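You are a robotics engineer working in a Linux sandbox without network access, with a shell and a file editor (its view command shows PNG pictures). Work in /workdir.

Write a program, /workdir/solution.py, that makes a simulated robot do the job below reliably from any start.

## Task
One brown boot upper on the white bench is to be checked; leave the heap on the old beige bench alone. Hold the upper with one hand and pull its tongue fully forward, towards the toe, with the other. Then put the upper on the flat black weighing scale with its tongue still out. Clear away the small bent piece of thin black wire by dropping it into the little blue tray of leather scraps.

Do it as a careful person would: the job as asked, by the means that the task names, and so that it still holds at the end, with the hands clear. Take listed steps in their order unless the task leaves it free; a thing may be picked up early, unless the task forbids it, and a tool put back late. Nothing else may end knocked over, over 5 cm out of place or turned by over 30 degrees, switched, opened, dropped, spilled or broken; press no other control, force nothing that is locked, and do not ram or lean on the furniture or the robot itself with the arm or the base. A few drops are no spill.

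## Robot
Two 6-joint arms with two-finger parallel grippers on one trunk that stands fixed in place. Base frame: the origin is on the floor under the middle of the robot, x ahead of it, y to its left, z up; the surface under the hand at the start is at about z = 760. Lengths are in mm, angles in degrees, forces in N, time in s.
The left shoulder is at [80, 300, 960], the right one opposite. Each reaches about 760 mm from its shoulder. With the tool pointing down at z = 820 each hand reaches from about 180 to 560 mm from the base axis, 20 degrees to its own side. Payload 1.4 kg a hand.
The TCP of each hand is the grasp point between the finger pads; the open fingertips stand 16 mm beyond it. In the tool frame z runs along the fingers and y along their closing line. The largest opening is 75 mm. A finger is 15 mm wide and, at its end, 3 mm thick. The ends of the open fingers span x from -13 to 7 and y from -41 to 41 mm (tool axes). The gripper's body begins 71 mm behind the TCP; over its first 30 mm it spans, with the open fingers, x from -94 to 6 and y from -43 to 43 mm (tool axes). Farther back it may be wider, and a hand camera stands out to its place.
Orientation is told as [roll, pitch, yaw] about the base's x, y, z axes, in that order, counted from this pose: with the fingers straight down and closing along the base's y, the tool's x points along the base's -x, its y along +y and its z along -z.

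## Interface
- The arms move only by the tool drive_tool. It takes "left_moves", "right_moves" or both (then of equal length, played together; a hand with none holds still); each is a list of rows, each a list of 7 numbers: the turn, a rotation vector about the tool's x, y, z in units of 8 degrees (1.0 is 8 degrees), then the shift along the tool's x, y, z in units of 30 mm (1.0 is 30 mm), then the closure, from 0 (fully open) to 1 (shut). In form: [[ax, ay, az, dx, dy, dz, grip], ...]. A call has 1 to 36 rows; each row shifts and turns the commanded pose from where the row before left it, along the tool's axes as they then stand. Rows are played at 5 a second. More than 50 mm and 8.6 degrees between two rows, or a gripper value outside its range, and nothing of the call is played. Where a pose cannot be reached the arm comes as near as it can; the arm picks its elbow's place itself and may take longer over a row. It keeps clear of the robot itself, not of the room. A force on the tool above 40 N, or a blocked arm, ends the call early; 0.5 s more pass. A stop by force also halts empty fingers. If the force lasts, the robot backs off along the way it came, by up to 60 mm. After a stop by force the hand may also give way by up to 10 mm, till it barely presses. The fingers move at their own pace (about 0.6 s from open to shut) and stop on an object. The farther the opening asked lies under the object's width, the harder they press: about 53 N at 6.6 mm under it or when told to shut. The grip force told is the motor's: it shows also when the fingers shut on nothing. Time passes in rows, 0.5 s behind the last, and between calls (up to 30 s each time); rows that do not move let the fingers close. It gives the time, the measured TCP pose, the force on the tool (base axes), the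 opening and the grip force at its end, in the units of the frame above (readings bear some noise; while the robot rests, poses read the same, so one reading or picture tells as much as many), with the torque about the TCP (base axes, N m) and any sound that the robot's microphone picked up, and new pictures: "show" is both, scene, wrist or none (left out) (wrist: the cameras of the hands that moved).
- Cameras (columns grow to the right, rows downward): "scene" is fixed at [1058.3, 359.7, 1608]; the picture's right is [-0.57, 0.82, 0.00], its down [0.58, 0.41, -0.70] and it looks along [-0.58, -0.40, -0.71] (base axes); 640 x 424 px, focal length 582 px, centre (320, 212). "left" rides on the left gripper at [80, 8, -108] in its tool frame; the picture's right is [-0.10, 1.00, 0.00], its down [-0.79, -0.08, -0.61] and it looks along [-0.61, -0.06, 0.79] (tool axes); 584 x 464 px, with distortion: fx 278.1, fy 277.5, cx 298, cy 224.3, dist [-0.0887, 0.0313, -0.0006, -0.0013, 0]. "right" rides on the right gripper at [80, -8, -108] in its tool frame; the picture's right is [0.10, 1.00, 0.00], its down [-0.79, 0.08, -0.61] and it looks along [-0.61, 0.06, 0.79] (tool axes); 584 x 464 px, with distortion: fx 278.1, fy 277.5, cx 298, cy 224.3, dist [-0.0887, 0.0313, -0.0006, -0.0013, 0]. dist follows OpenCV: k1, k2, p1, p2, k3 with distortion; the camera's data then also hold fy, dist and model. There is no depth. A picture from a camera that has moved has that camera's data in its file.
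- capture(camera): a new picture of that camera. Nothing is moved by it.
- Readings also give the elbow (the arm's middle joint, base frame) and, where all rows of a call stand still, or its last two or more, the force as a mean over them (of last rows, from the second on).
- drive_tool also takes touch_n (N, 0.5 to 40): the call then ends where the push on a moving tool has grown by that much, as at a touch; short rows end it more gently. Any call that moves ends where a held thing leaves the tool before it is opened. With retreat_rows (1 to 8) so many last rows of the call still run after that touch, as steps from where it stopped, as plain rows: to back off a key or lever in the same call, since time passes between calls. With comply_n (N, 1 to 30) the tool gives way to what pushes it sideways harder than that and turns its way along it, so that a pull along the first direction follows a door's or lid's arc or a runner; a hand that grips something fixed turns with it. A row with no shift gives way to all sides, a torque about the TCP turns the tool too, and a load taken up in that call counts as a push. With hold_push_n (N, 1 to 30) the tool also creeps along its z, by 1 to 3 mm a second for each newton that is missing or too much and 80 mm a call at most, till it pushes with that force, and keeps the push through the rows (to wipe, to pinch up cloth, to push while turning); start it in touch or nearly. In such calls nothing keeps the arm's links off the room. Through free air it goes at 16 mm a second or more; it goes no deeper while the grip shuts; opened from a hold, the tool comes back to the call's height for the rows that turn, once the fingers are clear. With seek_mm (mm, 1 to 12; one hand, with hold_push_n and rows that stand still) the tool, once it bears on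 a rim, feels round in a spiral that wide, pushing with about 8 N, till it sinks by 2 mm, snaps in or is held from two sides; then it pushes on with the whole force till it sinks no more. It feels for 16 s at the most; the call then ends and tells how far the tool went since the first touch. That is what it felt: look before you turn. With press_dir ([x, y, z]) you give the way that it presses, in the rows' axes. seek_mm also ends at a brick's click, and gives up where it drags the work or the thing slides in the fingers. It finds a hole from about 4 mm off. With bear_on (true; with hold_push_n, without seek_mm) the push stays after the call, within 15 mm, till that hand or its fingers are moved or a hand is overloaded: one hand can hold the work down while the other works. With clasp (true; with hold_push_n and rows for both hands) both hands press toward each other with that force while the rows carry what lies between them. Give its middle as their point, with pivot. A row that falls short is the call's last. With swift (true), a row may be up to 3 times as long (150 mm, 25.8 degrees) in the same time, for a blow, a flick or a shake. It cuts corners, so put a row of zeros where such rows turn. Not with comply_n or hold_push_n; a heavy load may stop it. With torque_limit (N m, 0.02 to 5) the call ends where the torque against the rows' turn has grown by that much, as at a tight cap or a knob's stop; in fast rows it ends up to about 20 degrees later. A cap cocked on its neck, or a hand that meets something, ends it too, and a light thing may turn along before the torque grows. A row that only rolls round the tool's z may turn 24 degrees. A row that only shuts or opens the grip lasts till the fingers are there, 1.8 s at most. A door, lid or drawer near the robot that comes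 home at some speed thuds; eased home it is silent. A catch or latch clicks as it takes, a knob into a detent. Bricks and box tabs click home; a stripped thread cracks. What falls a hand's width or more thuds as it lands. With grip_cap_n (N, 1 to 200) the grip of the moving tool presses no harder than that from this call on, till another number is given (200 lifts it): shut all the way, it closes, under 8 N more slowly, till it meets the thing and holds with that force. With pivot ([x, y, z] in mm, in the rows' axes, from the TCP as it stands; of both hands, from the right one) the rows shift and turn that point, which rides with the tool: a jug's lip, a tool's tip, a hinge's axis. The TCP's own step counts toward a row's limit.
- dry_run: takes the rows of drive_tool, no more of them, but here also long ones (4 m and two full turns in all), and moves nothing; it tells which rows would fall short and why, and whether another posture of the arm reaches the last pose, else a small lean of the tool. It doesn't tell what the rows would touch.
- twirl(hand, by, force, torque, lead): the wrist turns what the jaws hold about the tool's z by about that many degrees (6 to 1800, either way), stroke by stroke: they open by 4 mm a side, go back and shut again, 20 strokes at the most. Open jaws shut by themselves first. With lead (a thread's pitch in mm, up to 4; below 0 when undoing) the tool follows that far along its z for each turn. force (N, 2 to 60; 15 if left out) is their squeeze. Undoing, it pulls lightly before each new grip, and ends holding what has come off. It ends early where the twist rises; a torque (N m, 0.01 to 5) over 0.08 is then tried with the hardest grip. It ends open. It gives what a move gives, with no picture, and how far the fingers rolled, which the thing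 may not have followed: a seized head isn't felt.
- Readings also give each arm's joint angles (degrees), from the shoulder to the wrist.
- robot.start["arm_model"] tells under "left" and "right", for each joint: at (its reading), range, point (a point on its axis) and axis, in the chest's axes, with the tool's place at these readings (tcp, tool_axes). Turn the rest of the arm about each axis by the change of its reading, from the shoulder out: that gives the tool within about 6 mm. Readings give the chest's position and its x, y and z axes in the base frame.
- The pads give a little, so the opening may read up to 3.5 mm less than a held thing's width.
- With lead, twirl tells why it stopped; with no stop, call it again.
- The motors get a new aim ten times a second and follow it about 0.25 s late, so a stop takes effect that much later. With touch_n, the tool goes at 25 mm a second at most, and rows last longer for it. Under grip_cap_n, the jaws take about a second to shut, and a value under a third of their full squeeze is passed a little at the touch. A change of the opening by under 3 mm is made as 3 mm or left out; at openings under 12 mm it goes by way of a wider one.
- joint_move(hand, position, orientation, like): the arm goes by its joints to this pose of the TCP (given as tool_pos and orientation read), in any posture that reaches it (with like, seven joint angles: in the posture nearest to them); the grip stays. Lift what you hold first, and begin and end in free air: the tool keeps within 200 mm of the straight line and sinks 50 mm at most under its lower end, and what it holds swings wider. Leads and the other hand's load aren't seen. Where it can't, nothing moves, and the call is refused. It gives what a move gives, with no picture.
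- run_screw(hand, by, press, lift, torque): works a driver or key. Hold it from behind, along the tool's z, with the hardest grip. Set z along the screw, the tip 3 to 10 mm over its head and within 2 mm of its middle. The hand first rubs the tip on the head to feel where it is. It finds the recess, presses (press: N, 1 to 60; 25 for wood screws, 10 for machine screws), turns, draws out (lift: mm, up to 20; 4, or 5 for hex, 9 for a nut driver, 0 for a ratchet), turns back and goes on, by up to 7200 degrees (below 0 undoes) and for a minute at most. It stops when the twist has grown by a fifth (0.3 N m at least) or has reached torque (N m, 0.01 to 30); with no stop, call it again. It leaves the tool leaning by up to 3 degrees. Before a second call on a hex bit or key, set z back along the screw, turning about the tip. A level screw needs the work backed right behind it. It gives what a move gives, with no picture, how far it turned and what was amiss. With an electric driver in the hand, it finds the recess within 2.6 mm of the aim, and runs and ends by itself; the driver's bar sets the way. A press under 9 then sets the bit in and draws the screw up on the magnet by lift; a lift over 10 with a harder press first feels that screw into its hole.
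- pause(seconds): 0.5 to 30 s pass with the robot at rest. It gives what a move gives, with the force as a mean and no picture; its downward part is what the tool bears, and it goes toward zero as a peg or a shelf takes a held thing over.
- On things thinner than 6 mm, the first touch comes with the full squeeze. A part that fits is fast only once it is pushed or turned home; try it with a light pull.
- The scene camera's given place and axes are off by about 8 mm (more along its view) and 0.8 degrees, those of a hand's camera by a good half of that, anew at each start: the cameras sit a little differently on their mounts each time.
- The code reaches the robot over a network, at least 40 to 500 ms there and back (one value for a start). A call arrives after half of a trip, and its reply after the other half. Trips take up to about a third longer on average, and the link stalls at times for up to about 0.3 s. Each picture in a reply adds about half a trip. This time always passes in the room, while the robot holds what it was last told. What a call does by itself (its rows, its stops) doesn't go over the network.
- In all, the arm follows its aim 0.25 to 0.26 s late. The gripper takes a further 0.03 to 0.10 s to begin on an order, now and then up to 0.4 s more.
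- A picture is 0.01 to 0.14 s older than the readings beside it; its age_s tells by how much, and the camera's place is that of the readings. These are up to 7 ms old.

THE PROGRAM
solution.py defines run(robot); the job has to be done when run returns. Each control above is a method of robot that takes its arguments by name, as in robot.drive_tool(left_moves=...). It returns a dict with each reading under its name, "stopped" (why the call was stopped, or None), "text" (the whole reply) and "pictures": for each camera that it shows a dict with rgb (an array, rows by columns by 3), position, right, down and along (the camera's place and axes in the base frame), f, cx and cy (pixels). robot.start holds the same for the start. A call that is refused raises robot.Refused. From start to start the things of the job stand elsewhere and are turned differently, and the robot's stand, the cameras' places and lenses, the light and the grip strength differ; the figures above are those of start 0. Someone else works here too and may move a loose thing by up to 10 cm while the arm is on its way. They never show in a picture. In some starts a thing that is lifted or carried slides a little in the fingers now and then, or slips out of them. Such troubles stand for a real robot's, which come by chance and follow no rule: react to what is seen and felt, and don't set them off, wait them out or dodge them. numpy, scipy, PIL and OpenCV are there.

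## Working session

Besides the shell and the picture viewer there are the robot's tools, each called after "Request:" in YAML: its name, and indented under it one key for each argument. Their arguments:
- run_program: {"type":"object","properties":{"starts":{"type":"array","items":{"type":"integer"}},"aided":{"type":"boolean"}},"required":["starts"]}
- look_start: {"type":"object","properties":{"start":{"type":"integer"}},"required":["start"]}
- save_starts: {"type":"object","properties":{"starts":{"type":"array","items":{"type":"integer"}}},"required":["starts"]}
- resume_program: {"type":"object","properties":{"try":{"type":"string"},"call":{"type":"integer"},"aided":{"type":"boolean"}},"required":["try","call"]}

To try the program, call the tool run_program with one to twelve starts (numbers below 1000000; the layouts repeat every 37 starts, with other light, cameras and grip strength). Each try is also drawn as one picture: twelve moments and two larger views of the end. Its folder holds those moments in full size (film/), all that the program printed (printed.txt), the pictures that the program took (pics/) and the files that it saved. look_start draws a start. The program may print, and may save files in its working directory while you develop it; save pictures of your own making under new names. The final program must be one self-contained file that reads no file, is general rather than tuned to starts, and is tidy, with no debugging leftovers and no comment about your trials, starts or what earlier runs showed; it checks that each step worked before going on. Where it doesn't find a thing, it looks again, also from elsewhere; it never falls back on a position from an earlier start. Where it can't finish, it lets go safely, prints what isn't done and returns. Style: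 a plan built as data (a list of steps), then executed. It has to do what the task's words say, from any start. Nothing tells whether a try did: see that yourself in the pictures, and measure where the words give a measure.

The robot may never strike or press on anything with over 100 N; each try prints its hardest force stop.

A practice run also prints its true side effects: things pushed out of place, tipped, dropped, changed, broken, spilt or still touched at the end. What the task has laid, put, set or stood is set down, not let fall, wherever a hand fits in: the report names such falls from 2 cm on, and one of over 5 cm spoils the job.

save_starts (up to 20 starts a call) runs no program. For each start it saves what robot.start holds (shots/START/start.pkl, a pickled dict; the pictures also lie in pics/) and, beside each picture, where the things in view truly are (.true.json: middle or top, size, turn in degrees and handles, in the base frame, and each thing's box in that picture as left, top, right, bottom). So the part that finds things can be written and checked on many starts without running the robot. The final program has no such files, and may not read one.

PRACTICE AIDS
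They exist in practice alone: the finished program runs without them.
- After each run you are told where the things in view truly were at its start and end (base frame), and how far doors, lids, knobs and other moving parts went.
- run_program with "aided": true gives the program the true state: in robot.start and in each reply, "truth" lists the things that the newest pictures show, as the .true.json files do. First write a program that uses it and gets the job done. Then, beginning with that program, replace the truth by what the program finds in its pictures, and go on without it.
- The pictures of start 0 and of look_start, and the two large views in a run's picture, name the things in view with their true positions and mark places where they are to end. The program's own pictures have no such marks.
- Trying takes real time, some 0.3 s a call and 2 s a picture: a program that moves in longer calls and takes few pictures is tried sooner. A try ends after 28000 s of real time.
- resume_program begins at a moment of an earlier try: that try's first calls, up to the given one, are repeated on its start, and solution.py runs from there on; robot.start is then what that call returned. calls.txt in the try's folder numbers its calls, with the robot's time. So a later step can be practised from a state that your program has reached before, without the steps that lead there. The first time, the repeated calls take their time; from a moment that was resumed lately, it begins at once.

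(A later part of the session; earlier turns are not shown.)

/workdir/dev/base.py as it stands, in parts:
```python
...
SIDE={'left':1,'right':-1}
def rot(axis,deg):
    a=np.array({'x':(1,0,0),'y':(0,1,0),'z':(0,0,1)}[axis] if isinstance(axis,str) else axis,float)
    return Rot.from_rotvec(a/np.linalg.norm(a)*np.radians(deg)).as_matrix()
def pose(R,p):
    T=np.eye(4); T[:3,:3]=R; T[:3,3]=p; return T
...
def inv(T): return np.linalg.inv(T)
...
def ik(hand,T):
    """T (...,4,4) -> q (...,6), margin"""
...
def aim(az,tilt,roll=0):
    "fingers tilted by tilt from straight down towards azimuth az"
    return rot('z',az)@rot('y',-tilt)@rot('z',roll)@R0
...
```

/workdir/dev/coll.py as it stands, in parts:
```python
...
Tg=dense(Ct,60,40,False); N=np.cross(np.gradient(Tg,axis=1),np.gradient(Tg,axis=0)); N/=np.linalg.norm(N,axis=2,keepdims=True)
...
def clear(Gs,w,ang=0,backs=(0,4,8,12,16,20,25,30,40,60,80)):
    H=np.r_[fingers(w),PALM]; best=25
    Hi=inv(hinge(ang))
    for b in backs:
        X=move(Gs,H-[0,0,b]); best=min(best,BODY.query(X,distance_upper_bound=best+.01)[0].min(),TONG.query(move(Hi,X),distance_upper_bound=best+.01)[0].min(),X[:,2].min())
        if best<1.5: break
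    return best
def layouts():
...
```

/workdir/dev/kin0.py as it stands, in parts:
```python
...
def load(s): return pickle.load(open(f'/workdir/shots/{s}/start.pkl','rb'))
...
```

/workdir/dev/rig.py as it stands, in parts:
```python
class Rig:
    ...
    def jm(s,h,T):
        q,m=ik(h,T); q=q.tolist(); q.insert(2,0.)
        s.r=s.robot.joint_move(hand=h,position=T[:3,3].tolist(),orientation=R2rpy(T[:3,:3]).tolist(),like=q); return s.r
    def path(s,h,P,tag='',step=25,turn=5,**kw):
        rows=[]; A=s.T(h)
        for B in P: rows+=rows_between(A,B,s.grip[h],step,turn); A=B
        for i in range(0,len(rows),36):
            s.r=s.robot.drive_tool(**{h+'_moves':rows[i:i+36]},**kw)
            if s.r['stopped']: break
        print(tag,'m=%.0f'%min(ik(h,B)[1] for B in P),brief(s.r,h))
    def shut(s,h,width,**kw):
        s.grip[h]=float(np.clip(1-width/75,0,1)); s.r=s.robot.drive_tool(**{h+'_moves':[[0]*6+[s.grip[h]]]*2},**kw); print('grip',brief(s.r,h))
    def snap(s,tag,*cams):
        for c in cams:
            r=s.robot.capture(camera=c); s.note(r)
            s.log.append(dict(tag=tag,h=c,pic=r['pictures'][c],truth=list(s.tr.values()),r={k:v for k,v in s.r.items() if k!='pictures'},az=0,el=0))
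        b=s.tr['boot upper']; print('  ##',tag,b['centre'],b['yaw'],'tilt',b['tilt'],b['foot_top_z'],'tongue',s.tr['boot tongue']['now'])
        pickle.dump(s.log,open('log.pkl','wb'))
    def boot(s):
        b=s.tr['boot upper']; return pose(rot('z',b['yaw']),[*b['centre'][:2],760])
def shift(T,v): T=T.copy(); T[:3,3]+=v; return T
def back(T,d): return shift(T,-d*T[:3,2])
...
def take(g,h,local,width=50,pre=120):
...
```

```bash
cd /workdir; export OMP_NUM_THREADS=1 OPENBLAS_NUM_THREADS=1; cat > dev/g4.py <<'E'
from coll import *
np.set_printoptions(precision=0,suppress=True,linewidth=200)
ST={'side60':((-60,32,121),90),'side70':((-70,31,118),93),'side80':((-80,31,111),96),'side90':((-90,29,104),103)}
out=[]
for n,(p,az) in ST.items():
  for roll in (0,180):
    for dy in (-30,-15,0,15,30,45):
      row=[]
      for t in range(-70,71,10):
        Gs=pose(aim(az+dy-90,t,roll),p); c=clear(Gs,40); row.append(c)
        if c>4: out.append((n,roll,dy,t,c,Gs))
      print(f'{n} {roll:3d} {dy:3d}',np.array(row))
pickle.dump(out,open('grasps.pkl','wb'))
E
cd dev; time python3 g4.py
cat > g5.py <<'E'
from coll import *
O=pickle.load(open('grasps.pkl','rb')); F=np.diag([1,-1,1,1.])
Gs=np.array([o[5] for o in O]); Gs=np.r_[Gs,F@Gs@F]; O=[o[:5]+('+',) for o in O]+[o[:5]+('-',) for o in O]
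for s,d in enumerate(layouts()):
    txt=''
    for h in SIDE:
        T=d['B']@Gs; m=np.minimum(ik(h,T)[1],ik(h,T@pose(np.eye(3),[0,0,-70]))[1])
        sc=np.minimum(m,8)+np.array([min(o[4],10)*.3-abs(o[2])*.1 for o in O]); k=np.argmax(sc)
        txt+=f' | {h[0]} n={(m>3).sum():3d} m={m[k]:4.0f} {O[k][0]}{O[k][5]} r{O[k][1]} dy{O[k][2]} t{O[k][3]} c{O[k][4]:.0f}'
    b=d['boot upper']; print(s,b['centre'][:2],b['yaw'],txt)
E
python3 g5.py
```

```text
side60   0 -30 [0. 0. 0. 0. 0. 0. 0. 0. 0. 1. 6. 5. 5. 5. 3.]
side60   0 -15 [ 0.  0.  0.  0.  0.  0.  0.  1.  1.  4. 10. 10. 10. 10.  9.]
side60   0   0 [ 0.  0.  0.  0.  0.  0.  0.  0.  3. 12. 14. 14. 14. 14. 14.]
side60   0  15 [ 0.  0.  0.  0.  0.  0.  0.  0.  0.  8. 12. 13. 14. 14. 14.]
side60   0  30 [ 0.  0.  0.  0.  0.  0.  0.  0.  0.  2.  7.  9. 10.  9.  5.]
side60   0  45 [0. 0. 0. 0. 0. 0. 0. 0. 0. 1. 2. 4. 5. 4. 1.]
side60 180 -30 [0. 0. 0. 0. 0. 1. 7. 6. 5. 4. 2. 0. 0. 0. 0.]
side60 180 -15 [ 0.  0.  0.  0.  1.  6. 12. 11. 10. 10.  8.  7.  1.  0.  0.]
side60 180   0 [ 0.  0.  0.  1.  8. 14. 15. 14. 14. 14. 14.  4.  0.  0.  0.]
side60 180  15 [ 0.  0.  0.  0.  2. 11. 12. 13. 14. 15. 14.  5.  0.  0.  0.]
side60 180  30 [ 0.  0.  1.  0.  1.  5.  8. 10. 10.  9.  6.  1.  0.  0.  0.]
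side60 180  45 [0. 0. 0. 0. 0. 0. 3. 5. 4. 3. 1. 1. 0. 0. 0.]
side70   0 -30 [0. 0. 0. 0. 0. 0. 0. 0. 0. 4. 6. 5. 5. 5. 5.]
side70   0 -15 [ 0.  0.  0.  0.  0.  0.  0.  0.  1.  9. 11. 10. 10. 10.  9.]
side70   0   0 [ 0.  0.  0.  0.  0.  0.  0.  0.  5. 15. 14. 15. 14. 14. 13.]
side70   0  15 [ 0.  0.  0.  0.  0.  0.  0.  0.  0. 11. 12. 14. 15. 15. 12.]
side70   0  30 [ 0.  0.  0.  0.  0.  0.  0.  0.  0.  5.  7.  9. 11.  9.  4.]
side70   0  45 [0. 0. 0. 0. 0. 0. 0. 0. 0. 1. 2. 4. 6. 4. 1.]
side70 180 -30 [0. 0. 0. 0. 0. 8. 8. 8. 7. 6. 4. 2. 0. 0. 0.]
side70 180 -15 [ 0.  0.  0.  0.  4. 13. 13. 12. 12. 10.  8.  5.  0.  0.  0.]
side70 180   0 [ 0.  0.  0.  2. 12. 15. 15. 15. 15. 14. 12.  3.  0.  0.  0.]
side70 180  15 [ 0.  0.  0.  0.  8. 11. 13. 14. 15. 14. 11.  4.  0.  0.  0.]
side70 180  30 [ 0.  0.  0.  0.  1.  5.  8. 10. 10.  9.  5.  0.  0.  0.  0.]
side70 180  45 [0. 0. 0. 0. 0. 1. 2. 5. 5. 4. 1. 0. 0. 0. 0.]
side80   0 -30 [0. 0. 0. 0. 0. 0. 0. 0. 0. 4. 3. 3. 2. 0. 0.]
side80   0 -15 [0. 0. 0. 0. 0. 0. 0. 0. 0. 9. 8. 7. 6. 4. 1.]
side80   0   0 [ 0.  0.  0.  0.  0.  0.  0.  0.  4. 15. 14. 12. 10.  8.  4.]
side80   0  15 [ 0.  0.  0.  0.  0.  0.  0.  0.  1.  9. 11. 13. 14. 10.  4.]
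side80   0  30 [ 0.  0.  0.  0.  0.  0.  0.  0.  0.  3.  6.  9. 10.  6.  2.]
side80   0  45 [0. 0. 0. 0. 0. 0. 0. 0. 0. 1. 1. 3. 4. 1. 0.]
side80 180 -30 [0. 0. 0. 0. 1. 1. 1. 1. 0. 1. 0. 1. 0. 0. 0.]
side80 180 -15 [0. 0. 0. 1. 6. 6. 6. 5. 4. 2. 1. 0. 0. 0. 0.]
side80 180   0 [ 0.  1.  1.  3. 12. 12. 12. 11.  9.  7.  3.  0.  0.  0.  0.]
side80 180  15 [ 0.  0.  0.  1.  7. 10. 12. 13. 14. 10.  4.  0.  0.  0.  0.]
side80 180  30 [ 0.  0.  0.  0.  1.  3.  7.  9. 11.  8.  2.  0.  0.  0.  0.]
side80 180  45 [0. 0. 0. 0. 0. 0. 1. 4. 7. 1. 0. 0. 0. 0. 0.]
side90   0 -30 [0. 0. 0. 0. 0. 0. 0. 0. 0. 0. 0. 0. 0. 0. 0.]
side90   0 -15 [0. 0. 0. 0. 0. 0. 0. 0. 3. 2. 1. 1. 0. 0. 0.]
side90   0   0 [0. 0. 0. 0. 0. 0. 0. 0. 3. 7. 6. 4. 2. 1. 0.]
side90   0  15 [ 0.  0.  0.  0.  0.  0.  0.  0.  1.  7. 11. 10.  6.  1.  0.]
side90   0  30 [0. 0. 0. 0. 0. 0. 0. 0. 0. 1. 5. 8. 6. 1. 0.]
side90   0  45 [0. 0. 0. 0. 0. 0. 0. 0. 0. 0. 1. 3. 3. 1. 0.]
side90 180 -30 [0. 0. 0. 1. 0. 0. 0. 0. 0. 0. 0. 0. 0. 0. 0.]
side90 180 -15 [0. 0. 0. 1. 1. 0. 0. 0. 1. 0. 0. 0. 0. 0. 0.]
side90 180   0 [0. 1. 1. 4. 6. 6. 4. 3. 1. 1. 0. 0. 0. 0. 0.]
side90 180  15 [ 0.  0.  0.  1.  4.  8. 10.  9.  6.  2.  0.  0.  0.  0.  0.]
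side90 180  30 [0. 0. 0. 0. 0. 1. 6. 9. 7. 2. 0. 0. 0. 0. 0.]
side90 180  45 [0. 0. 0. 0. 0. 0. 1. 4. 3. 0. 0. 0. 0. 0. 0.]
0 [667.0, -35.0] 11.0  | l n= 51 m=  24 side60+ r0 dy0 t50 c14 | r n=132 m=  33 side60+ r0 dy0 t40 c14
1 [498.0, 23.0] -171.0  | l n=  8 m=  31 side70- r180 dy0 t-30 c12 | r n=  2 m=  14 side60+ r180 dy0 t-30 c8
2 [571.0, 49.0] -2.0  | l n=187 m=  24 side60+ r0 dy0 t20 c12 | r n=123 m=  24 side60+ r0 dy0 t40 c14
3 [724.0, -94.0] -175.0  | l n=  0 m=-213 side70- r180 dy15 t-30 c8 | r n=  0 m=-148 side60+ r180 dy0 t-30 c8
4 [516.0, 48.0] -171.0  | l n=  7 m=  32 side70- r180 dy0 t-30 c12 | r n=  0 m= -24 side60+ r180 dy0 t-30 c8
5 [596.0, 17.0] 0.0  | l n=160 m=  36 side60+ r0 dy0 t30 c14 | r n=134 m=  34 side60+ r0 dy0 t40 c14
6 [494.0, 79.0] -13.0  | l n=187 m=  36 side60+ r0 dy0 t20 c12 | r n=106 m=  19 side60+ r0 dy0 t50 c14
7 [664.0, 33.0] 3.0  | l n=111 m=  40 side60+ r0 dy0 t40 c14 | r n= 84 m=  17 side60+ r0 dy0 t50 c14
8 [568.0, -128.0] 71.0  | l n=  0 m= -89 side80+ r180 dy15 t-30 c7 | r n=155 m=  16 side60+ r0 dy0 t20 c12
9 [467.0, 34.0] -1.0  | l n=214 m=  32 side60+ r0 dy0 t20 c12 | r n=201 m=  12 side60+ r0 dy0 t20 c12
10 [471.0, 41.0] -2.0  | l n=210 m=  33 side60+ r0 dy0 t20 c12 | r n=193 m=  26 side60+ r0 dy0 t30 c14
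11 [688.0, 9.0] 15.0  | l n= 54 m=  26 side60+ r0 dy0 t50 c14 | r n= 97 m=  36 side60+ r0 dy0 t50 c14
12 [494.0, 14.0] 5.0  | l n=211 m=  26 side60+ r0 dy0 t20 c12 | r n=201 m=  18 side60+ r0 dy0 t20 c12
13 [543.0, -102.0] -177.0  | l n=  0 m= -68 side70- r180 dy15 t-30 c8 | r n=  8 m=  27 side70+ r180 dy0 t-30 c12
14 [661.0, -80.0] -5.0  | l n= 60 m=  31 side60+ r0 dy0 t50 c14 | r n=133 m=  31 side60+ r0 dy0 t40 c14
15 [582.0, 103.0] 7.0  | l n=192 m=  25 side60+ r0 dy0 t20 c12 | r n=100 m=  33 side60+ r0 dy0 t50 c14
16 [591.0, 8.0] 169.0  | l n=  0 m= -59 side60- r180 dy0 t-30 c8 | r n=  0 m= -55 side70+ r180 dy15 t-30 c8
17 [681.0, -22.0] 22.0  | l n= 26 m=  15 side60+ r0 dy0 t60 c14 | r n=121 m=  28 side60+ r0 dy0 t40 c14
18 [541.0, -18.0] 179.0  | l n=  0 m= -26 side60- r180 dy0 t-30 c8 | r n=  0 m=  -8 side60+ r180 dy0 t-30 c8
19 [499.0, 21.0] -8.0  | l n=200 m=  31 side60+ r0 dy0 t20 c12 | r n=175 m=  20 side60+ r0 dy0 t30 c14
20 [583.0, -26.0] -171.0  | l n=  0 m= -57 side70- r180 dy15 t-30 c8 | r n=  0 m= -44 side60+ r180 dy0 t-30 c8
21 [610.0, 13.0] 176.0  | l n=  0 m= -71 side60- r180 dy0 t-30 c8 | r n=  0 m= -79 side60+ r180 dy0 t-30 c8
22 [524.0, 5.0] -13.0  | l n=186 m=  28 side60+ r0 dy0 t20 c12 | r n=153 m=  13 side60+ r0 dy0 t30 c14
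23 [662.0, -72.0] -4.0  | l n= 62 m=  33 side60+ r0 dy0 t50 c14 | r n=131 m=  29 side60+ r0 dy0 t40 c14
24 [493.0, -25.0] 168.0  | l n=  2 m=  16 side60- r180 dy0 t-30 c8 | r n= 10 m=  32 side70+ r180 dy0 t-30 c12
25 [557.0, -56.0] 170.0  | l n=  0 m= -61 side60- r180 dy0 t-30 c8 | r n=  0 m=  -1 side70+ r180 dy15 t-30 c8
26 [459.0, 10.0] -10.0  | l n=204 m=  34 side60+ r0 dy0 t20 c12 | r n=205 m=  11 side60+ r0 dy0 t20 c12
27 [579.0, 27.0] -5.0  | l n=178 m=  20 side60+ r0 dy0 t20 c12 | r n=127 m=  27 side60+ r0 dy0 t40 c14
28 [447.0, 38.0] 21.0  | l n=222 m=  23 side60+ r0 dy0 t20 c12 | r n=190 m=  28 side60+ r0 dy0 t20 c12
29 [662.0, -55.0] -176.0  | l n=  0 m=-143 side60- r180 dy0 t-30 c8 | r n=  0 m=-102 side60+ r180 dy0 t-30 c8
30 [594.0, -4.0] -2.0  | l n=152 m=  35 side60+ r0 dy0 t30 c14 | r n=145 m=  41 side60+ r0 dy0 t40 c14
31 [504.0, 20.0] 168.0  | l n=  5 m=  24 side70- r180 dy0 t-30 c12 | r n=  4 m=  10 side70+ r180 dy0 t-30 c12
32 [481.0, -34.0] 177.0  | l n=  5 m=  19 side70- r180 dy0 t-30 c12 | r n= 17 m=  12 side60+ r180 dy0 t-20 c14
33 [599.0, -33.0] 165.0  | l n=  0 m= -87 side60- r180 dy0 t-30 c8 | r n=  0 m= -43 side70+ r180 dy15 t-30 c8
34 [568.0, -9.0] 178.0  | l n=  0 m= -44 side60- r180 dy0 t-30 c8 | r n=  0 m= -34 side60+ r180 dy0 t-30 c8
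35 [562.0, 21.0] -3.0  | l n=182 m=  22 side60+ r0 dy0 t20 c12 | r n=147 m=  12 side60+ r0 dy0 t30 c14
36 [462.0, -70.0] 100.0  | l n=  3 m=  15 side60+ r180 dy0 t-30 c8 | r n=182 m=  14 side60+ r0 dy0 t20 c12
real	0m58.139s
user	0m51.613s
sys	0m0.240s
```

```bash
cd /workdir/dev; export OMP_NUM_THREADS=1 OPENBLAS_NUM_THREADS=1; cat > g6.py <<'E'
from coll import *
np.set_printoptions(precision=0,suppress=True,linewidth=200)
print(np.round(Tg[[42,48,54,60]][:,::4].transpose(0,2,1)))
out=[]; print(' '*20,np.arange(-70,71,10))
# on the +y wing; az = direction of the tangent (outwards and back)
for n,p,azs in (('y15',(-9,15,152),(90,105,120)),('y25',(-12,25,152),(105,120,135)),('y33',(-17,33,152),(120,135,150))):
  for roll in (0,180):
    for az in azs:
      row=[]
      for t in range(-70,71,10):
        Gs=pose(aim(az,t,roll),p); c=clear(Gs,60); row.append(c)
        if c>4: out.append((n,roll,az,t,c,Gs))
      print(f'{n} {roll:3d} {az:3d}        ',np.array(row))
F=np.diag([1,-1,1,1.]); O=out
Gs=np.array([o[5] for o in O]); Gs=np.r_[Gs,F@Gs@F]; O=[o[:5]+('+',) for o in O]+[o[:5]+('-',) for o in O]
for s,d in enumerate(layouts()):
    txt=''; b=d['boot upper']
    if abs(b['yaw'])<90: continue
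    for h in SIDE:
        T=d['B']@Gs; m=np.minimum(ik(h,T)[1],ik(h,T@pose(np.eye(3),[0,0,-70]))[1])
        sc=np.minimum(m,12)+np.array([min(o[4],12)*.5-abs(o[3])*.02 for o in O]); k=np.argmax(sc)
        txt+=f' | {h[0]} n={(m>3).sum():3d} m={m[k]:4.0f} {O[k][0]}{O[k][5]} r{O[k][1]} az{O[k][2]} t{O[k][3]} c{O[k][4]:.0f}'
    print(s,b['centre'][:2],b['yaw'],txt)
E
python3 g6.py
```

```text
[[[-27. -18. -10.  -5.  -2.  -1.  -2.  -5. -10. -17. -25.]
  [-48. -38. -28. -18.  -8.   1.  10.  19.  27.  35.  43.]
  [130. 130. 130. 129. 129. 128. 129. 130. 131. 131. 131.]]

 [[-29. -20. -13.  -7.  -4.  -4.  -5.  -8. -13. -20. -28.]
  [-49. -39. -28. -18.  -8.   1.  11.  20.  28.  37.  45.]
  [144. 144. 144. 144. 143. 143. 143. 144. 145. 145. 145.]]

 [[-28. -20. -14.  -9.  -7.  -6.  -7.  -9. -13. -20. -27.]
  [-46. -36. -27. -17.  -8.   1.  10.  19.  28.  36.  44.]
  [156. 157. 158. 158. 157. 156. 157. 158. 159. 158. 157.]]

 [[-24. -18. -14. -11.  -9.  -8.  -9. -10. -13. -18. -23.]
  [-41. -32. -24. -15.  -7.   1.  10.  18.  26.  34.  42.]
  [166. 169. 170. 171. 170. 169. 170. 171. 171. 170. 167.]]]
                     [-70 -60 -50 -40 -30 -20 -10   0  10  20  30  40  50  60  70]
y15   0  90         [0. 2. 5. 6. 8. 8. 8. 7. 6. 4. 3. 3. 3. 2. 5.]
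y15   0 105         [ 0.  1.  5.  9. 11. 13. 14. 15. 14. 12. 10.  9.  9.  3.  1.]
y15   0 120         [ 0.  0.  6. 11. 15. 18. 20. 19. 16. 13.  9.  5.  1.  0.  0.]
y15 180  90         [ 9. 10. 11. 12. 12. 11. 10.  8.  6.  3.  2.  3.  3.  1.  0.]
y15 180 105         [13. 15. 17. 18. 18. 18. 17. 13.  7.  1.  1.  0.  0.  0.  0.]
y15 180 120         [15. 16. 17. 17. 15. 12.  8.  4.  1.  0.  0.  0.  0.  0.  0.]
y25   0 105         [0. 2. 5. 6. 7. 7. 7. 6. 4. 3. 1. 2. 1. 2. 1.]
y25   0 120         [ 0.  1.  5.  8. 11. 12. 13. 13. 12. 10.  9.  8.  4.  0.  0.]
y25   0 135         [ 0.  0.  7. 12. 15. 18. 18. 16. 13. 10.  6.  1.  1.  1.  1.]
y25 180 105         [10. 10. 11. 11. 10.  9.  8.  6.  4.  2.  1.  0.  1.  0.  0.]
y25 180 120         [13. 14. 16. 16. 16. 16. 14.  9.  3.  0.  1.  0.  0.  0.  0.]
y25 180 135         [12. 13. 14. 15. 12.  9.  5.  1.  1.  0.  0.  0.  0.  0.  0.]
y33   0 120         [0. 2. 5. 6. 7. 7. 6. 5. 4. 3. 1. 2. 2. 2. 0.]
y33   0 135         [ 0.  2.  6.  9. 11. 12. 12. 12. 11. 10.  9.  7.  1.  0.  0.]
y33   0 150         [ 0.  3.  9. 13. 14. 16. 16. 14. 11.  8.  4.  1.  1.  0.  0.]
y33 180 120         [ 9. 10. 10. 10. 10.  9.  7.  6.  4.  1.  0.  0.  0.  0.  0.]
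y33 180 135         [13. 14. 15. 15. 15. 15. 11.  6.  1.  0.  0.  0.  0.  0.  0.]
y33 180 150         [ 9. 10. 12. 12. 10.  6.  3.  1.  0.  0.  0.  0.  0.  0.  0.]
1 [498.0, 23.0] -171.0  | l n= 31 m=  15 y15- r180 az90 t-30 c12 | r n= 16 m=  20 y15- r0 az120 t30 c9
3 [724.0, -94.0] -175.0  | l n=  0 m=-116 y15- r180 az90 t-70 c9 | r n=  0 m= -87 y25- r0 az120 t50 c4
4 [516.0, 48.0] -171.0  | l n= 25 m=  25 y15- r180 az90 t-40 c12 | r n= 10 m=  39 y15- r0 az105 t50 c9
13 [543.0, -102.0] -177.0  | l n=  5 m=  29 y15- r180 az90 t-60 c10 | r n= 11 m=  21 y15- r0 az120 t30 c9
16 [591.0, 8.0] 169.0  | l n=  1 m=  18 y25+ r0 az120 t50 c4 | r n=  5 m=  35 y15+ r180 az90 t-60 c10
18 [541.0, -18.0] 179.0  | l n= 11 m=  13 y15+ r0 az105 t40 c9 | r n= 14 m=  16 y15+ r180 az90 t-50 c11
20 [583.0, -26.0] -171.0  | l n=  5 m=  34 y15- r180 az90 t-60 c10 | r n=  2 m=  34 y25- r0 az120 t50 c4
21 [610.0, 13.0] 176.0  | l n=  1 m=   8 y25+ r0 az120 t50 c4 | r n=  2 m=  17 y15+ r180 az90 t-70 c9
24 [493.0, -25.0] 168.0  | l n= 15 m=  19 y15+ r0 az120 t30 c9 | r n= 33 m=  20 y15+ r180 az90 t-30 c12
25 [557.0, -56.0] 170.0  | l n=  1 m=  25 y25+ r0 az120 t50 c4 | r n= 13 m=  13 y15+ r180 az90 t-40 c12
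29 [662.0, -55.0] -176.0  | l n=  0 m= -52 y15- r180 az90 t-70 c9 | r n=  0 m= -35 y25- r0 az120 t50 c4
31 [504.0, 20.0] 168.0  | l n= 11 m=  21 y15+ r0 az120 t30 c9 | r n= 31 m=  14 y15+ r180 az90 t-30 c12
32 [481.0, -34.0] 177.0  | l n= 18 m=  17 y15- r180 az90 t-40 c12 | r n= 28 m=  14 y15+ r180 az90 t-30 c12
33 [599.0, -33.0] 165.0  | l n=  0 m= -21 y25+ r0 az120 t50 c4 | r n=  7 m=  23 y15+ r180 az90 t-50 c11
34 [568.0, -9.0] 178.0  | l n=  6 m=  25 y15+ r0 az105 t50 c9 | r n=  9 m=  24 y15+ r180 az90 t-60 c10
36 [462.0, -70.0] 100.0  | l n= 16 m=  18 y15+ r180 az90 t-40 c12 | r n= 78 m=  27 y15+ r180 az105 t-20 c18
```

```bash
cd /workdir/dev; export OMP_NUM_THREADS=1 OPENBLAS_NUM_THREADS=1; cat > g7.py <<'E'
from coll import *
np.set_printoptions(precision=0,suppress=True,linewidth=200)
L=layouts(); F=np.diag([1,-1,1,1.])
cands=[]
for p in [(-10,15,158),(-13,25,158),(-18,33,158),(-18,33,152),(-22,39,152),(-22,39,158),(-24,41,145)]:
  for az in (105,120,135,150,165):
    for t in (40,50,60,70):
      for roll in (-20,0,20):
        cands.append((p,az,t,roll))
res=[]
for p,az,t,roll in cands:
    Gs=pose(aim(az,t,roll),p); ms=[]
    for s in (3,29,21,16,33,20):
        ms.append(max(min(ik(h,L[s]['B']@g)[1],ik(h,L[s]['B']@g@pose(np.eye(3),[0,0,-70]))[1]) for h in SIDE for g in (Gs,F@Gs@F)))
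    if ms[1]<3: continue
    c,w=max((clear(Gs,w),w) for w in (40,55,70))
    if c>3: print(p,az,t,roll,'c%.0f w%d'%(c,w),np.array(ms))
E
time python3 g7.py
```

```text
(-10, 15, 158) 120 60 -20 c13 w70 [-44.  24.  50.  62.  67.  61.]
(-10, 15, 158) 120 70 -20 c8 w70 [-17.  38.  55.  64.  64.  64.]
(-10, 15, 158) 135 50 -20 c11 w70 [-48.   3.  40.  46.  52.  54.]
(-10, 15, 158) 135 60 -20 c6 w70 [-15.  42.  59.  64.  68.  63.]
(-10, 15, 158) 150 50 -20 c4 w70 [-35.  21.  43.  51.  48.  58.]
(-13, 25, 158) 120 60 -20 c16 w70 [-47.  18.  47.  58.  63.  57.]
(-13, 25, 158) 120 70 -20 c10 w70 [-20.  39.  56.  65.  65.  65.]
(-13, 25, 158) 135 60 -20 c10 w70 [-19.  39.  56.  60.  65.  60.]
(-13, 25, 158) 135 70 -20 c4 w70 [22. 55. 66. 63. 62. 64.]
(-13, 25, 158) 150 50 -20 c8 w70 [-40.  13.  39.  48.  43.  56.]
(-13, 25, 158) 150 60 -20 c4 w70 [-5. 45. 59. 65. 61. 71.]
(-18, 33, 158) 120 60 -20 c20 w70 [-53.   5.  43.  54.  60.  53.]
(-18, 33, 158) 120 70 -20 c13 w70 [-26.  38.  57.  66.  66.  65.]
(-18, 33, 158) 135 60 -20 c14 w70 [-25.  34.  53.  58.  61.  61.]
(-18, 33, 158) 135 70 -20 c7 w70 [13. 52. 63. 64. 63. 65.]
(-18, 33, 158) 150 60 -20 c8 w70 [-11.  41.  55.  62.  57.  69.]
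(-18, 33, 158) 150 70 -20 c3 w70 [31. 57. 65. 65. 66. 65.]
(-18, 33, 158) 165 50 -20 c7 w70 [-39.  10.  37.  48.  31.  55.]
(-18, 33, 158) 165 60 -20 c3 w70 [-5. 43. 52. 61. 52. 67.]
(-18, 33, 152) 120 60 -20 c14 w70 [-51.  10.  44.  55.  60.  54.]
(-18, 33, 152) 120 70 -20 c8 w70 [-25.  39.  57.  66.  65.  65.]
(-18, 33, 152) 135 60 -20 c9 w70 [-24.  35.  54.  59.  62.  61.]
(-22, 39, 152) 120 70 -20 c10 w70 [-29.  35.  55.  65.  66.  64.]
(-22, 39, 152) 135 60 -20 c12 w70 [-29.  31.  51.  56.  59.  61.]
(-22, 39, 152) 135 70 -20 c4 w70 [-0. 50. 64. 64. 63. 64.]
(-22, 39, 152) 150 60 -20 c6 w70 [-15.  38.  53.  61.  55.  67.]
(-22, 39, 152) 165 50 -20 c5 w70 [-40.  10.  37.  48.  33.  55.]
(-22, 39, 158) 120 70 -20 c15 w70 [-30.  35.  54.  65.  66.  64.]
(-22, 39, 158) 120 70 0 c4 w70 [-43.  24.  50.  62.  64.  61.]
(-22, 39, 158) 135 60 -20 c17 w70 [-30.  30.  50.  56.  58.  61.]
(-22, 39, 158) 135 60 0 c5 w70 [-40.  21.  46.  51.  57.  59.]
(-22, 39, 158) 135 70 -20 c9 w70 [-1. 49. 64. 65. 64. 65.]
(-22, 39, 158) 150 60 -20 c11 w70 [-16.  37.  52.  60.  54.  66.]
(-22, 39, 158) 150 70 -20 c5 w70 [26. 54. 65. 64. 67. 62.]
(-22, 39, 158) 165 50 -20 c10 w70 [-42.   5.  36.  47.  31.  54.]
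(-22, 39, 158) 165 60 -20 c6 w70 [-7. 42. 50. 59. 51. 65.]
(-24, 41, 145) 120 70 -20 c4 w70 [-30.  35.  54.  64.  65.  63.]
(-24, 41, 145) 135 60 -20 c7 w70 [-29.  30.  50.  56.  58.  62.]
real	0m24.605s
user	0m24.322s
sys	0m0.209s
```

```bash
cd /workdir; cat > dev/e6.py <<'E'
F=np.diag([1,-1,1,1.])
def run(robot):
    g=Rig(robot); g.snap('start','scene'); B=g.boot(); x=B[0,3]
    if abs(x-667)<3:   # side pinch
        h='left'; take(g,h,pose(aim(3,45,0),[-68,32,118]),40,100)
        for dz in (20,20,20):
            g.path(h,[shift(g.T(h),[0,0,dz])],'lift'); g.snap('lift','scene',h)
        T=g.T(h); B=g.boot(); L=inv(B)@T
        P=[planar_(*((1-k)*B[:2,3]+k*np.array([500,-20])),(1-k)*11-k*55)@L for k in np.linspace(.2,1,5)]
        g.path(h,P,'carry'); g.snap('carried','scene',h)
        g.r=robot.pause(seconds=10); g.snap('waited','scene')
        g.path(h,[shift(g.T(h),[0,0,-70])],'down',touch_n=5); g.snap('down','scene',h)
    elif abs(x-724)<3:
        h='right'; G=B@F@pose(aim(135,70,-20),[-18,33,158])@F
        g.jm(h,shift(back(G,90),[0,0,20])); g.shut(h,70); g.snap('pre',h,'scene')
        g.path(h,[back(G,40)]); g.snap('near',h,'scene'); g.path(h,[G],touch_n=10); g.snap('at',h,'scene')
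        g.shut(h,0,grip_cap_n=8); g.snap('held',h,'scene')
        for k in range(4):
            g.path(h,[shift(g.T(h),[-55,15,0])],'drag'); g.snap('drag','scene')
        g.shut(h,70); g.snap('open','scene',h)
    elif abs(x-591)<3:
        h='left'; G=B@pose(aim(125,50,-10),[-14,27,156]); print(ik(h,G))
        g.jm(h,shift(back(G,90),[0,0,20])); g.shut(h,70); g.snap('pre',h,'scene')
        g.path(h,[back(G,40)]); g.snap('near',h,'scene'); g.path(h,[G],touch_n=10); g.snap('at',h,'scene')
        g.shut(h,0); g.snap('held',h,'scene')
        for k in range(3):
            g.path(h,[shift(g.T(h),[-20,10,20])],'lift'); g.snap('lift','scene')
    else:
        h='right'; p=(B@[85,0,50,1])[:3]; az=np.degrees(np.arctan2(p[1]+300,p[0]-60)); G=pose(aim(az,35),p-aim(az,35)@[0,0,16])
        g.jm(h,shift(G,[0,0,90])); g.shut(h,0); g.path(h,[shift(G,[0,0,20])]); g.snap('pre',h,'scene')
        g.path(h,[shift(G,[0,0,-15])],touch_n=6); g.snap('at',h,'scene')
        for k in range(3):
            g.path(h,[shift(g.T(h),[-40,0,-3])],'drag'); g.snap('drag','scene')
def planar_(x,y,yaw): return pose(rot('z',yaw),[x,y,760])
E
cat dev/base.py dev/rig.py dev/e6.py > solution.py
```

```text
(no output)
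```

Request:
run_program:
  starts: [0,3,16,29]
  aided: true

```text
start 0: the program ran to its end; ended at 18 s after 18 calls; force stops 0; side effects: none; picture: runs/010_start0/film.png
truly, at the start (base frame, mm): boot upper middle [667.0, -35.0, 827.0], turned 11.0 degrees; boot tongue middle [670.0, -36.0, 869.0], turned to -0.0 degrees (shut 0.0, open 75.0); kitchen scale pan top [490.0, 210.0, 778.0], turned -90.0 degrees; bent wire tie middle [483.0, -210.0, 774.0], turned -95.0 degrees; scrap tray middle [757.0, -260.0, 777.0], turned 109.0 degrees; strip of arrow stickers middle [263.0, -245.0, 764.0], its own corners [[248.0, -156.0, 760.0], [232.0, -330.0, 760.0], [275.0, -334.0, 771.0], [291.0, -159.0, 771.0]], 89% lying open; kitchen scale tare button middle [386.0, 155.0, 779.0], slid to -0.0 (shut 0.0, open 2.0); kitchen scale middle [472.0, 210.0, 769.0], turned -90.0 degrees; zero key middle [560.0, 333.0, 816.0], slid to -0.0 (shut 0.0, open 6.0); count key middle [560.0, 365.0, 816.0], slid to -0.0 (shut 0.0, open 6.0); long white string middle [369.0, -386.0, 761.0]
truly, at the end (base frame, mm): boot upper middle [667.0, -35.0, 827.0], turned 11.0 degrees; boot tongue middle [670.0, -36.0, 869.0], turned to -0.0 degrees (shut 0.0, open 75.0); kitchen scale pan top [490.0, 210.0, 778.0], turned -90.0 degrees; bent wire tie middle [483.0, -210.0, 774.0], turned -95.0 degrees; scrap tray middle [757.0, -260.0, 777.0], turned 109.0 degrees; strip of arrow stickers middle [263.0, -245.0, 764.0], its own corners [[248.0, -156.0, 760.0], [232.0, -330.0, 760.0], [275.0, -334.0, 771.0], [291.0, -159.0, 771.0]], 89% lying open; zero key middle [560.0, 333.0, 816.0], slid to -0.0 (shut 0.0, open 6.0); kitchen scale tare button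 middle [386.0, 155.0, 779.0], slid to -0.0 (shut 0.0, open 2.0); count key middle [560.0, 365.0, 816.0], slid to -0.0 (shut 0.0, open 6.0); kitchen scale middle [472.0, 210.0, 769.0], turned -90.0 degrees; long white string middle [369.0, -386.0, 761.0]
truly, parts that move: boot tongue turns from 0 (shut) to 75 (open) degrees: -0 at the start, -0 to -0 on the way, -0 at the end; kitchen scale tare button slides from 0 (shut) to 2 (open) mm: -0 at the start, -0 to -0 on the way, -0 at the end; zero key slides from 0 (shut) to 6 (open) mm: -0 at the start, -0 to -0 on the way, -0 at the end; count key slides from 0 (shut) to 6 (open) mm: -0 at the start, -0 to -0 on the way, -0 at the end
  ## start [667.0, -35.0, 827.0] 11.0 tilt 0 [760.0, 894.0] tongue -0.0
unreachable (array([ 36.85436414,  75.5908563 ,  13.76      ,  58.38518301,
       123.2567879 ,  40.98019675]), array(-3.2764586))
lift m=-4 t=1.0 l p=[304.9, 300.6, 1032.1] o=[-0.4, 0.1, 0.1] F=[-3.3, 0.0, -4.3] M=[0.04, -0.05, -0.01] w=75.0 g=0.0 stop=None
  ## lift [667.0, -35.0, 827.0] 11.0 tilt 0 [760.0, 894.0] tongue -0.0
lift m=-4 t=2.3 l p=[304.8, 300.4, 1032.2] o=[-0.4, 0.2, 0.1] F=[-1.7, -0.6, -1.9] M=[0.01, -0.02, 0.02] w=75.0 g=0.1 stop=None
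  ## lift [667.0, -35.0, 827.0] 11.0 tilt 0 [760.0, 894.0] tongue -0.0
lift m=-4 t=3.5 l p=[304.9, 300.4, 1032.2] o=[-0.4, 0.1, 0.1] F=[-1.9, 0.3, -2.0] M=[0.01, -0.05, -0.02] w=75.0 g=0.0 stop=None
  ## lift [667.0, -35.0, 827.0] 11.0 tilt 0 [760.0, 894.0] tongue -0.0
carry m=-167 t=5.1 l p=[330.6, 337.0, 1031.4] o=[-0.2, -0.6, -6.3] F=[-4.8, -1.4, -2.4] M=[0.03, 0.0, 0.03] w=75.0 g=0.0 stop=None
  ## carried [667.0, -35.0, 827.0] 11.0 tilt 0 [760.0, 894.0] tongue -0.0
  ## waited [667.0, -35.0, 827.0] 11.0 tilt 0 [760.0, 894.0] tongue -0.0
down m=17 t=17.5 l p=[331.6, 337.3, 1029.1] o=[-0.2, -0.7, -6.3] F=[-1.6, 0.0, -2.2] M=[0.03, -0.02, 0.0] w=75.0 g=0.1 stop=stopped in row 1 (left hand): the force on the tool changed by as much as was asked; the commanded pose now lies on the row's line, as far along as the tool got
  ## down [667.0, -35.0, 827.0] 11.0 tilt 0 [760.0, 894.0] tongue -0.0

start 3: the program ran to its end; ended at 20 s after 25 calls; force stops 0; side effects: none; picture: runs/010_start3/film.png
truly, at the start (base frame, mm): boot upper middle [724.0, -94.0, 827.0], turned -175.0 degrees; boot tongue middle [721.0, -93.0, 869.0], turned to -0.0 degrees (shut 0.0, open 75.0); kitchen scale pan top [584.0, 160.0, 778.0], turned -90.0 degrees; bent wire tie middle [631.0, -216.0, 774.0], turned 141.0 degrees; scrap tray middle [782.0, -279.0, 777.0], turned 49.0 degrees; count key middle [610.0, 315.0, 816.0], slid to -0.0 (shut 0.0, open 6.0); zero key middle [610.0, 283.0, 816.0], slid to -0.0 (shut 0.0, open 6.0); kitchen scale tare button middle [480.0, 105.0, 779.0], slid to -0.0 (shut 0.0, open 2.0); kitchen scale middle [566.0, 160.0, 769.0], turned -90.0 degrees; strip of arrow stickers middle [313.0, -295.0, 764.0], its own corners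 [[298.0, -206.0, 760.0], [282.0, -380.0, 760.0], [325.0, -384.0, 771.0], [341.0, -210.0, 771.0]], 89% lying open
truly, at the end (base frame, mm): boot upper middle [596.0, -49.0, 827.0], turned 174.0 degrees; boot tongue middle [558.0, -43.0, 883.0], turned to 35.9 degrees (shut 0.0, open 75.0); kitchen scale pan top [584.0, 160.0, 778.0], turned -90.0 degrees; bent wire tie middle [631.0, -216.0, 774.0], turned 141.0 degrees; scrap tray middle [782.0, -279.0, 777.0], turned 49.0 degrees; kitchen scale tare button middle [480.0, 105.0, 779.0], slid to -0.0 (shut 0.0, open 2.0); count key middle [610.0, 315.0, 816.0], slid to -0.0 (shut 0.0, open 6.0); zero key middle [610.0, 283.0, 816.0], slid to -0.0 (shut 0.0, open 6.0); kitchen scale middle [566.0, 160.0, 769.0], turned -90.0 degrees; leather offcut middle [760.0, -249.0, 765.0], turned 57.0 degrees; strip of arrow stickers middle [313.0, -295.0, 764.0], its own corners [[298.0, -206.0, 760.0], [282.0, -380.0, 760.0], [325.0, -384.0, 771.0], [341.0, -210.0, 771.0]], 89% lying open; leather offcut middle [773.0, -270.0, 765.0], turned 40.0 degrees; leather offcut middle [796.0, -280.0, 765.0], turned 50.0 degrees; leather offcut middle [810.0, -301.0, 765.0], turned 48.0 degrees
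truly, parts that move: boot tongue turns from 0 (shut) to 75 (open) degrees: -0 at the start, -0 to 35.9 on the way, 35.9 at the end; count key slides from 0 (shut) to 6 (open) mm: -0 at the start, -0 to -0 on the way, -0 at the end; zero key slides from 0 (shut) to 6 (open) mm: -0 at the start, -0 to -0 on the way, -0 at the end; kitchen scale tare button slides from 0 (shut) to 2 (open) mm: -0 at the start, -0 to -0 on the way, -0 at the end
  ## start [724.0, -94.0, 827.0] -175.0 tilt 0 [760.0, 894.0] tongue -0.0
grip t=2.6 r p=[684.2, -128.3, 972.7] o=[-43.3, -61.8, 96.2] F=[-6.7, -0.5, -1.3] M=[0.03, -0.05, -0.01] w=69.9 g=0.1 stop=None
  ## pre [724.0, -94.0, 827.0] -175.0 tilt 0 [760.0, 894.0] tongue -0.0
 m=39 t=4.0 r p=[714.9, -86.1, 934.9] o=[-44.6, -62.2, 98.5] F=[-14.3, -2.8, -0.2] M=[0.0, -0.05, 0.05] w=69.9 g=0.2 stop=None
  ## near [724.0, -94.0, 827.0] -175.0 tilt 0 [760.0, 894.0] tongue -0.0
 m=13 t=5.9 r p=[727.4, -73.8, 924.5] o=[-44.2, -62.1, 98.2] F=[10.6, 1.8, -0.4] M=[-0.03, 0.03, 0.04] w=69.9 g=0.0 stop=stopped in row 2 (right hand): the force on the tool changed by as much as was asked; the commanded pose now lies on the row's line, as far along as the tool got
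  ## at [724.0, -94.0, 827.0] -175.0 tilt 0 [760.0, 894.0] tongue -0.0
grip t=11.7 r p=[728.3, -74.9, 925.9] o=[-45.0, -62.0, 98.7] F=[2.5, 0.5, 0.6] M=[0.01, 0.0, 0.02] w=11.4 g=7.1 stop=None
  ## held [723.0, -93.0, 827.0] -177.0 tilt 0 [760.0, 894.0] tongue 0.8
drag m=55 t=13.7 r p=[684.9, -68.0, 940.0] o=[-51.4, -61.5, 103.2] F=[-6.0, -1.4, -0.2] M=[-0.03, -0.1, -0.05] w=8.7 g=34.3 stop=stopped in row 3 (right hand): the held thing left the tool; the commanded pose is now the measured one
  ## drag [720.0, -85.0, 827.0] 178.0 tilt 1 [760.0, 895.0] tongue 23.7
drag m=59 t=15.0 r p=[635.3, -55.5, 939.5] o=[-53.4, -60.9, 104.5] F=[8.3, 1.6, -0.9] M=[-0.08, 0.03, 0.02] w=7.8 g=30.9 stop=None
  ## drag [682.0, -75.0, 827.0] 176.0 tilt 0 [760.0, 894.0] tongue 29.3
drag m=60 t=16.3 r p=[580.9, -40.1, 939.6] o=[-52.5, -60.8, 104.0] F=[8.4, 2.3, -2.4] M=[-0.13, 0.05, 0.05] w=7.8 g=30.5 stop=None
  ## drag [630.0, -59.0, 827.0] 176.0 tilt 0 [760.0, 894.0] tongue 30.3
drag m=56 t=18.2 r p=[519.8, -23.6, 938.0] o=[-50.9, -61.3, 102.8] F=[-0.1, -0.5, 0.6] M=[0.02, 0.0, 0.0] w=0.0 g=41.2 stop=stopped in row 3 (right hand): the held thing left the tool; the commanded pose is now the measured one
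  ## drag [596.0, -49.0, 827.0] 174.0 tilt 0 [760.0, 894.0] tongue 35.9
grip t=19.7 r p=[520.0, -23.8, 938.0] o=[-50.9, -61.3, 102.8] F=[-0.1, 0.6, -0.1] M=[-0.01, 0.03, 0.0] w=69.9 g=0.0 stop=None
  ## open [596.0, -49.0, 827.0] 174.0 tilt 0 [760.0, 894.0] tongue 35.9

start 16: the program ran to its end; ended at 18 s after 20 calls; force stops 0; side effects: upper held tongue is still touched; upper held doesn't lie flat; picture: runs/010_start16/film.png
truly, at the start (base frame, mm): boot upper middle [591.0, 8.0, 827.0], turned 169.0 degrees; boot tongue middle [589.0, 10.0, 869.0], turned to -0.0 degrees (shut 0.0, open 75.0); kitchen scale pan top [469.0, 210.0, 778.0], turned -90.0 degrees; bent wire tie middle [550.0, -208.0, 774.0], turned -13.0 degrees; scrap tray middle [706.0, -246.0, 777.0], turned 5.0 degrees; strip of arrow stickers middle [263.0, -245.0, 764.0], its own corners [[248.0, -156.0, 760.0], [232.0, -330.0, 760.0], [275.0, -334.0, 771.0], [291.0, -159.0, 771.0]], 89% lying open; kitchen scale tare button middle [365.0, 155.0, 779.0], slid to -0.0 (shut 0.0, open 2.0); kitchen scale middle [451.0, 210.0, 769.0], turned -90.0 degrees; zero key middle [560.0, 333.0, 816.0], slid to -0.0 (shut 0.0, open 6.0); count key middle [560.0, 365.0, 816.0], slid to -0.0 (shut 0.0, open 6.0); long white string middle [369.0, -386.0, 761.0]
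truly, at the end (base frame, mm): boot upper middle [530.0, 38.0, 864.0], turned 178.0 degrees; boot tongue middle [524.0, 38.0, 920.0], turned to 19.5 degrees (shut 0.0, open 75.0); kitchen scale pan top [469.0, 210.0, 778.0], turned -90.0 degrees; bent wire tie middle [550.0, -208.0, 774.0], turned -13.0 degrees; scrap tray middle [706.0, -246.0, 777.0], turned 5.0 degrees; kitchen scale middle [451.0, 210.0, 769.0], turned -90.0 degrees; kitchen scale tare button middle [365.0, 155.0, 779.0], slid to -0.0 (shut 0.0, open 2.0); strip of arrow stickers middle [263.0, -245.0, 764.0], its own corners [[248.0, -156.0, 760.0], [232.0, -330.0, 760.0], [275.0, -334.0, 771.0], [291.0, -159.0, 771.0]], 89% lying open; zero key middle [560.0, 333.0, 816.0], slid to -0.0 (shut 0.0, open 6.0); leather offcut middle [711.0, -209.0, 765.0], turned 13.0 degrees; leather offcut middle [706.0, -234.0, 765.0], turned -4.0 degrees; count key middle [560.0, 365.0, 816.0], slid to -0.0 (shut 0.0, open 6.0); long white string middle [369.0, -386.0, 761.0]; leather offcut middle [716.0, -257.0, 765.0], turned 6.0 degrees; leather offcut middle [711.0, -281.0, 765.0], turned 5.0 degrees
truly, parts that move: boot tongue turns from 0 (shut) to 75 (open) degrees: -0 at the start, -0 to 19.5 on the way, 19.5 at the end; kitchen scale tare button slides from 0 (shut) to 2 (open) mm: -0 at the start, -0 to -0 on the way, -0 at the end; zero key slides from 0 (shut) to 6 (open) mm: -0 at the start, -0 to -0 on the way, -0 at the end; count key slides from 0 (shut) to 6 (open) mm: -0 at the start, -0 to -0 on the way, -0 at the end
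  ## start [591.0, 8.0, 827.0] 169.0 tilt 0 [760.0, 894.0] tongue -0.0
(array([ 25.36869923,  57.61883248,  43.96300164,  36.29069931,
        60.0767387 , -38.87871356]), array(29.96300164))
grip t=3.3 l p=[570.5, 41.1, 995.8] o=[11.8, -48.9, -81.3] F=[-3.5, 0.1, -0.5] M=[0.04, 0.04, 0.07] w=70.0 g=0.1 stop=None
  ## pre [591.0, 8.0, 827.0] 169.0 tilt 0 [760.0, 894.0] tongue -0.0
 m=39 t=5.8 l p=[585.7, 9.6, 941.1] o=[11.1, -48.9, -81.1] F=[-4.6, 2.5, -0.5] M=[0.08, 0.03, -0.05] w=70.0 g=0.0 stop=None
  ## near [591.0, 8.0, 827.0] 169.0 tilt 0 [760.0, 894.0] tongue -0.0
 m=30 t=9.2 l p=[595.3, -11.1, 924.3] o=[11.3, -49.2, -81.3] F=[12.4, -4.7, 1.5] M=[0.0, 0.03, -0.06] w=70.0 g=0.0 stop=stopped in row 2 (left hand): the force on the tool changed by as much as was asked; the commanded pose now lies on the row's line, as far along as the tool got
  ## at [591.0, 8.0, 827.0] 169.0 tilt 0 [760.0, 894.0] tongue -0.0
grip t=11.7 l p=[596.8, -10.8, 924.5] o=[11.6, -49.7, -81.7] F=[4.7, -0.5, 1.0] M=[-0.03, 0.08, -0.12] w=13.6 g=52.6 stop=None
  ## held [590.0, 8.0, 828.0] 173.0 tilt 1 [760.0, 895.0] tongue 1.0
lift m=43 t=13.9 l p=[573.7, 0.5, 930.5] o=[9.3, -48.6, -79.8] F=[3.1, -1.0, -2.8] M=[-0.13, -0.09, -0.02] w=12.6 g=52.9 stop=None
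  ## lift [569.0, 19.0, 830.0] 177.0 tilt 2 [759.0, 901.0] tongue 4.2
lift m=51 t=15.6 l p=[554.2, 10.4, 953.9] o=[9.9, -48.6, -80.2] F=[8.3, -3.9, -0.1] M=[-0.15, -0.07, -0.04] w=12.6 g=53.4 stop=None
  ## lift [550.0, 28.0, 848.0] 177.0 tilt 9 [758.0, 938.0] tongue 12.3
lift m=53 t=17.3 l p=[533.6, 20.1, 974.4] o=[10.0, -48.5, -80.2] F=[3.8, -2.0, -0.4] M=[-0.09, -0.1, -0.05] w=12.6 g=53.0 stop=None
  ## lift [530.0, 38.0, 864.0] 178.0 tilt 16 [758.0, 970.0] tongue 19.5

start 29: the program ran to its end; ended at 10 s after 15 calls; force stops 0; side effects: none; picture: runs/010_start29/film.png
truly, at the start (base frame, mm): boot upper middle [662.0, -55.0, 827.0], turned -176.0 degrees; boot tongue middle [659.0, -54.0, 869.0], turned to -0.0 degrees (shut 0.0, open 75.0); kitchen scale pan top [590.0, 160.0, 778.0], turned -90.0 degrees; bent wire tie middle [532.0, -214.0, 774.0], turned -52.0 degrees; scrap tray middle [702.0, -211.0, 777.0], turned 98.0 degrees; strip of arrow stickers middle [313.0, -295.0, 764.0], its own corners [[298.0, -206.0, 760.0], [282.0, -380.0, 760.0], [325.0, -384.0, 771.0], [341.0, -210.0, 771.0]], 89% lying open; kitchen scale tare button middle [486.0, 105.0, 779.0], slid to -0.0 (shut 0.0, open 2.0); count key middle [610.0, 315.0, 816.0], slid to -0.0 (shut 0.0, open 6.0); zero key middle [610.0, 283.0, 816.0], slid to -0.0 (shut 0.0, open 6.0); long white string middle [419.0, -436.0, 761.0]; kitchen scale middle [572.0, 160.0, 769.0], turned -90.0 degrees
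truly, at the end (base frame, mm): boot upper middle [662.0, -55.0, 827.0], turned -176.0 degrees; boot tongue middle [659.0, -54.0, 869.0], turned to -0.0 degrees (shut 0.0, open 75.0); kitchen scale pan top [590.0, 160.0, 778.0], turned -90.0 degrees; bent wire tie middle [532.0, -214.0, 774.0], turned -52.0 degrees; scrap tray middle [702.0, -211.0, 777.0], turned 98.0 degrees; kitchen scale tare button middle [486.0, 105.0, 779.0], slid to -0.0 (shut 0.0, open 2.0); leather offcut middle [664.0, -208.0, 765.0], turned 106.0 degrees; strip of arrow stickers middle [313.0, -295.0, 764.0], its own corners [[298.0, -206.0, 760.0], [282.0, -380.0, 760.0], [325.0, -384.0, 771.0], [341.0, -210.0, 771.0]], 89% lying open; kitchen scale middle [572.0, 160.0, 769.0], turned -90.0 degrees; leather offcut middle [690.0, -212.0, 765.0], turned 89.0 degrees; leather offcut middle [712.0, -201.0, 765.0], turned 99.0 degrees; leather offcut middle [737.0, -205.0, 765.0], turned 97.0 degrees; long white string middle [419.0, -436.0, 761.0]; count key middle [610.0, 315.0, 816.0], slid to -0.0 (shut 0.0, open 6.0); zero key middle [610.0, 283.0, 816.0], slid to -0.0 (shut 0.0, open 6.0)
truly, parts that move: boot tongue turns from 0 (shut) to 75 (open) degrees: -0 at the start, -0 to -0 on the way, -0 at the end; kitchen scale tare button slides from 0 (shut) to 2 (open) mm: -0 at the start, -0 to -0 on the way, -0 at the end; count key slides from 0 (shut) to 6 (open) mm: -0 at the start, -0 to -0 on the way, -0 at the end; zero key slides from 0 (shut) to 6 (open) mm: -0 at the start, -0 to -0 on the way, -0 at the end
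  ## start [662.0, -55.0, 827.0] -176.0 tilt 0 [760.0, 894.0] tongue -0.0
grip t=2.9 r p=[568.9, -66.5, 915.6] o=[0.1, -35.2, 24.6] F=[-6.0, -2.9, -1.6] M=[0.0, 0.03, -0.01] w=0.0 g=40.1 stop=None
 m=58 t=4.1 r p=[571.1, -64.8, 848.7] o=[-0.1, -35.3, 25.0] F=[1.2, 1.2, 1.7] M=[-0.03, 0.08, -0.01] w=0.0 g=40.0 stop=None
  ## pre [662.0, -55.0, 827.0] -176.0 tilt 0 [760.0, 894.0] tongue -0.0
 m=61 t=6.4 r p=[568.4, -66.5, 834.0] o=[-0.1, -34.7, 24.9] F=[-1.5, -1.8, -0.6] M=[-0.03, 0.02, -0.04] w=0.0 g=39.8 stop=stopped in row 2 (right hand): the force on the tool changed by as much as was asked; the commanded pose now lies on the row's line, as far along as the tool got
  ## at [662.0, -55.0, 827.0] -176.0 tilt 0 [760.0, 894.0] tongue -0.0
drag m=71 t=7.8 r p=[527.5, -66.6, 824.8] o=[-0.2, -33.8, 25.1] F=[8.9, 4.5, -2.1] M=[-0.05, 0.07, 0.07] w=0.0 g=40.3 stop=None
  ## drag [662.0, -55.0, 827.0] -176.0 tilt 0 [760.0, 894.0] tongue -0.0
drag m=76 t=9.1 r p=[487.8, -66.4, 822.4] o=[-0.1, -33.8, 25.0] F=[7.2, 3.3, -0.1] M=[-0.03, 0.1, 0.1] w=0.0 g=39.8 stop=None
  ## drag [662.0, -55.0, 827.0] -176.0 tilt 0 [760.0, 894.0] tongue -0.0
drag m=66 t=10.3 r p=[447.9, -65.2, 818.2] o=[-0.2, -33.9, 25.1] F=[5.8, 3.0, -1.6] M=[-0.06, 0.1, 0.08] w=0.0 g=39.8 stop=None
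  ## drag [662.0, -55.0, 827.0] -176.0 tilt 0 [760.0, 894.0] tongue -0.0
```

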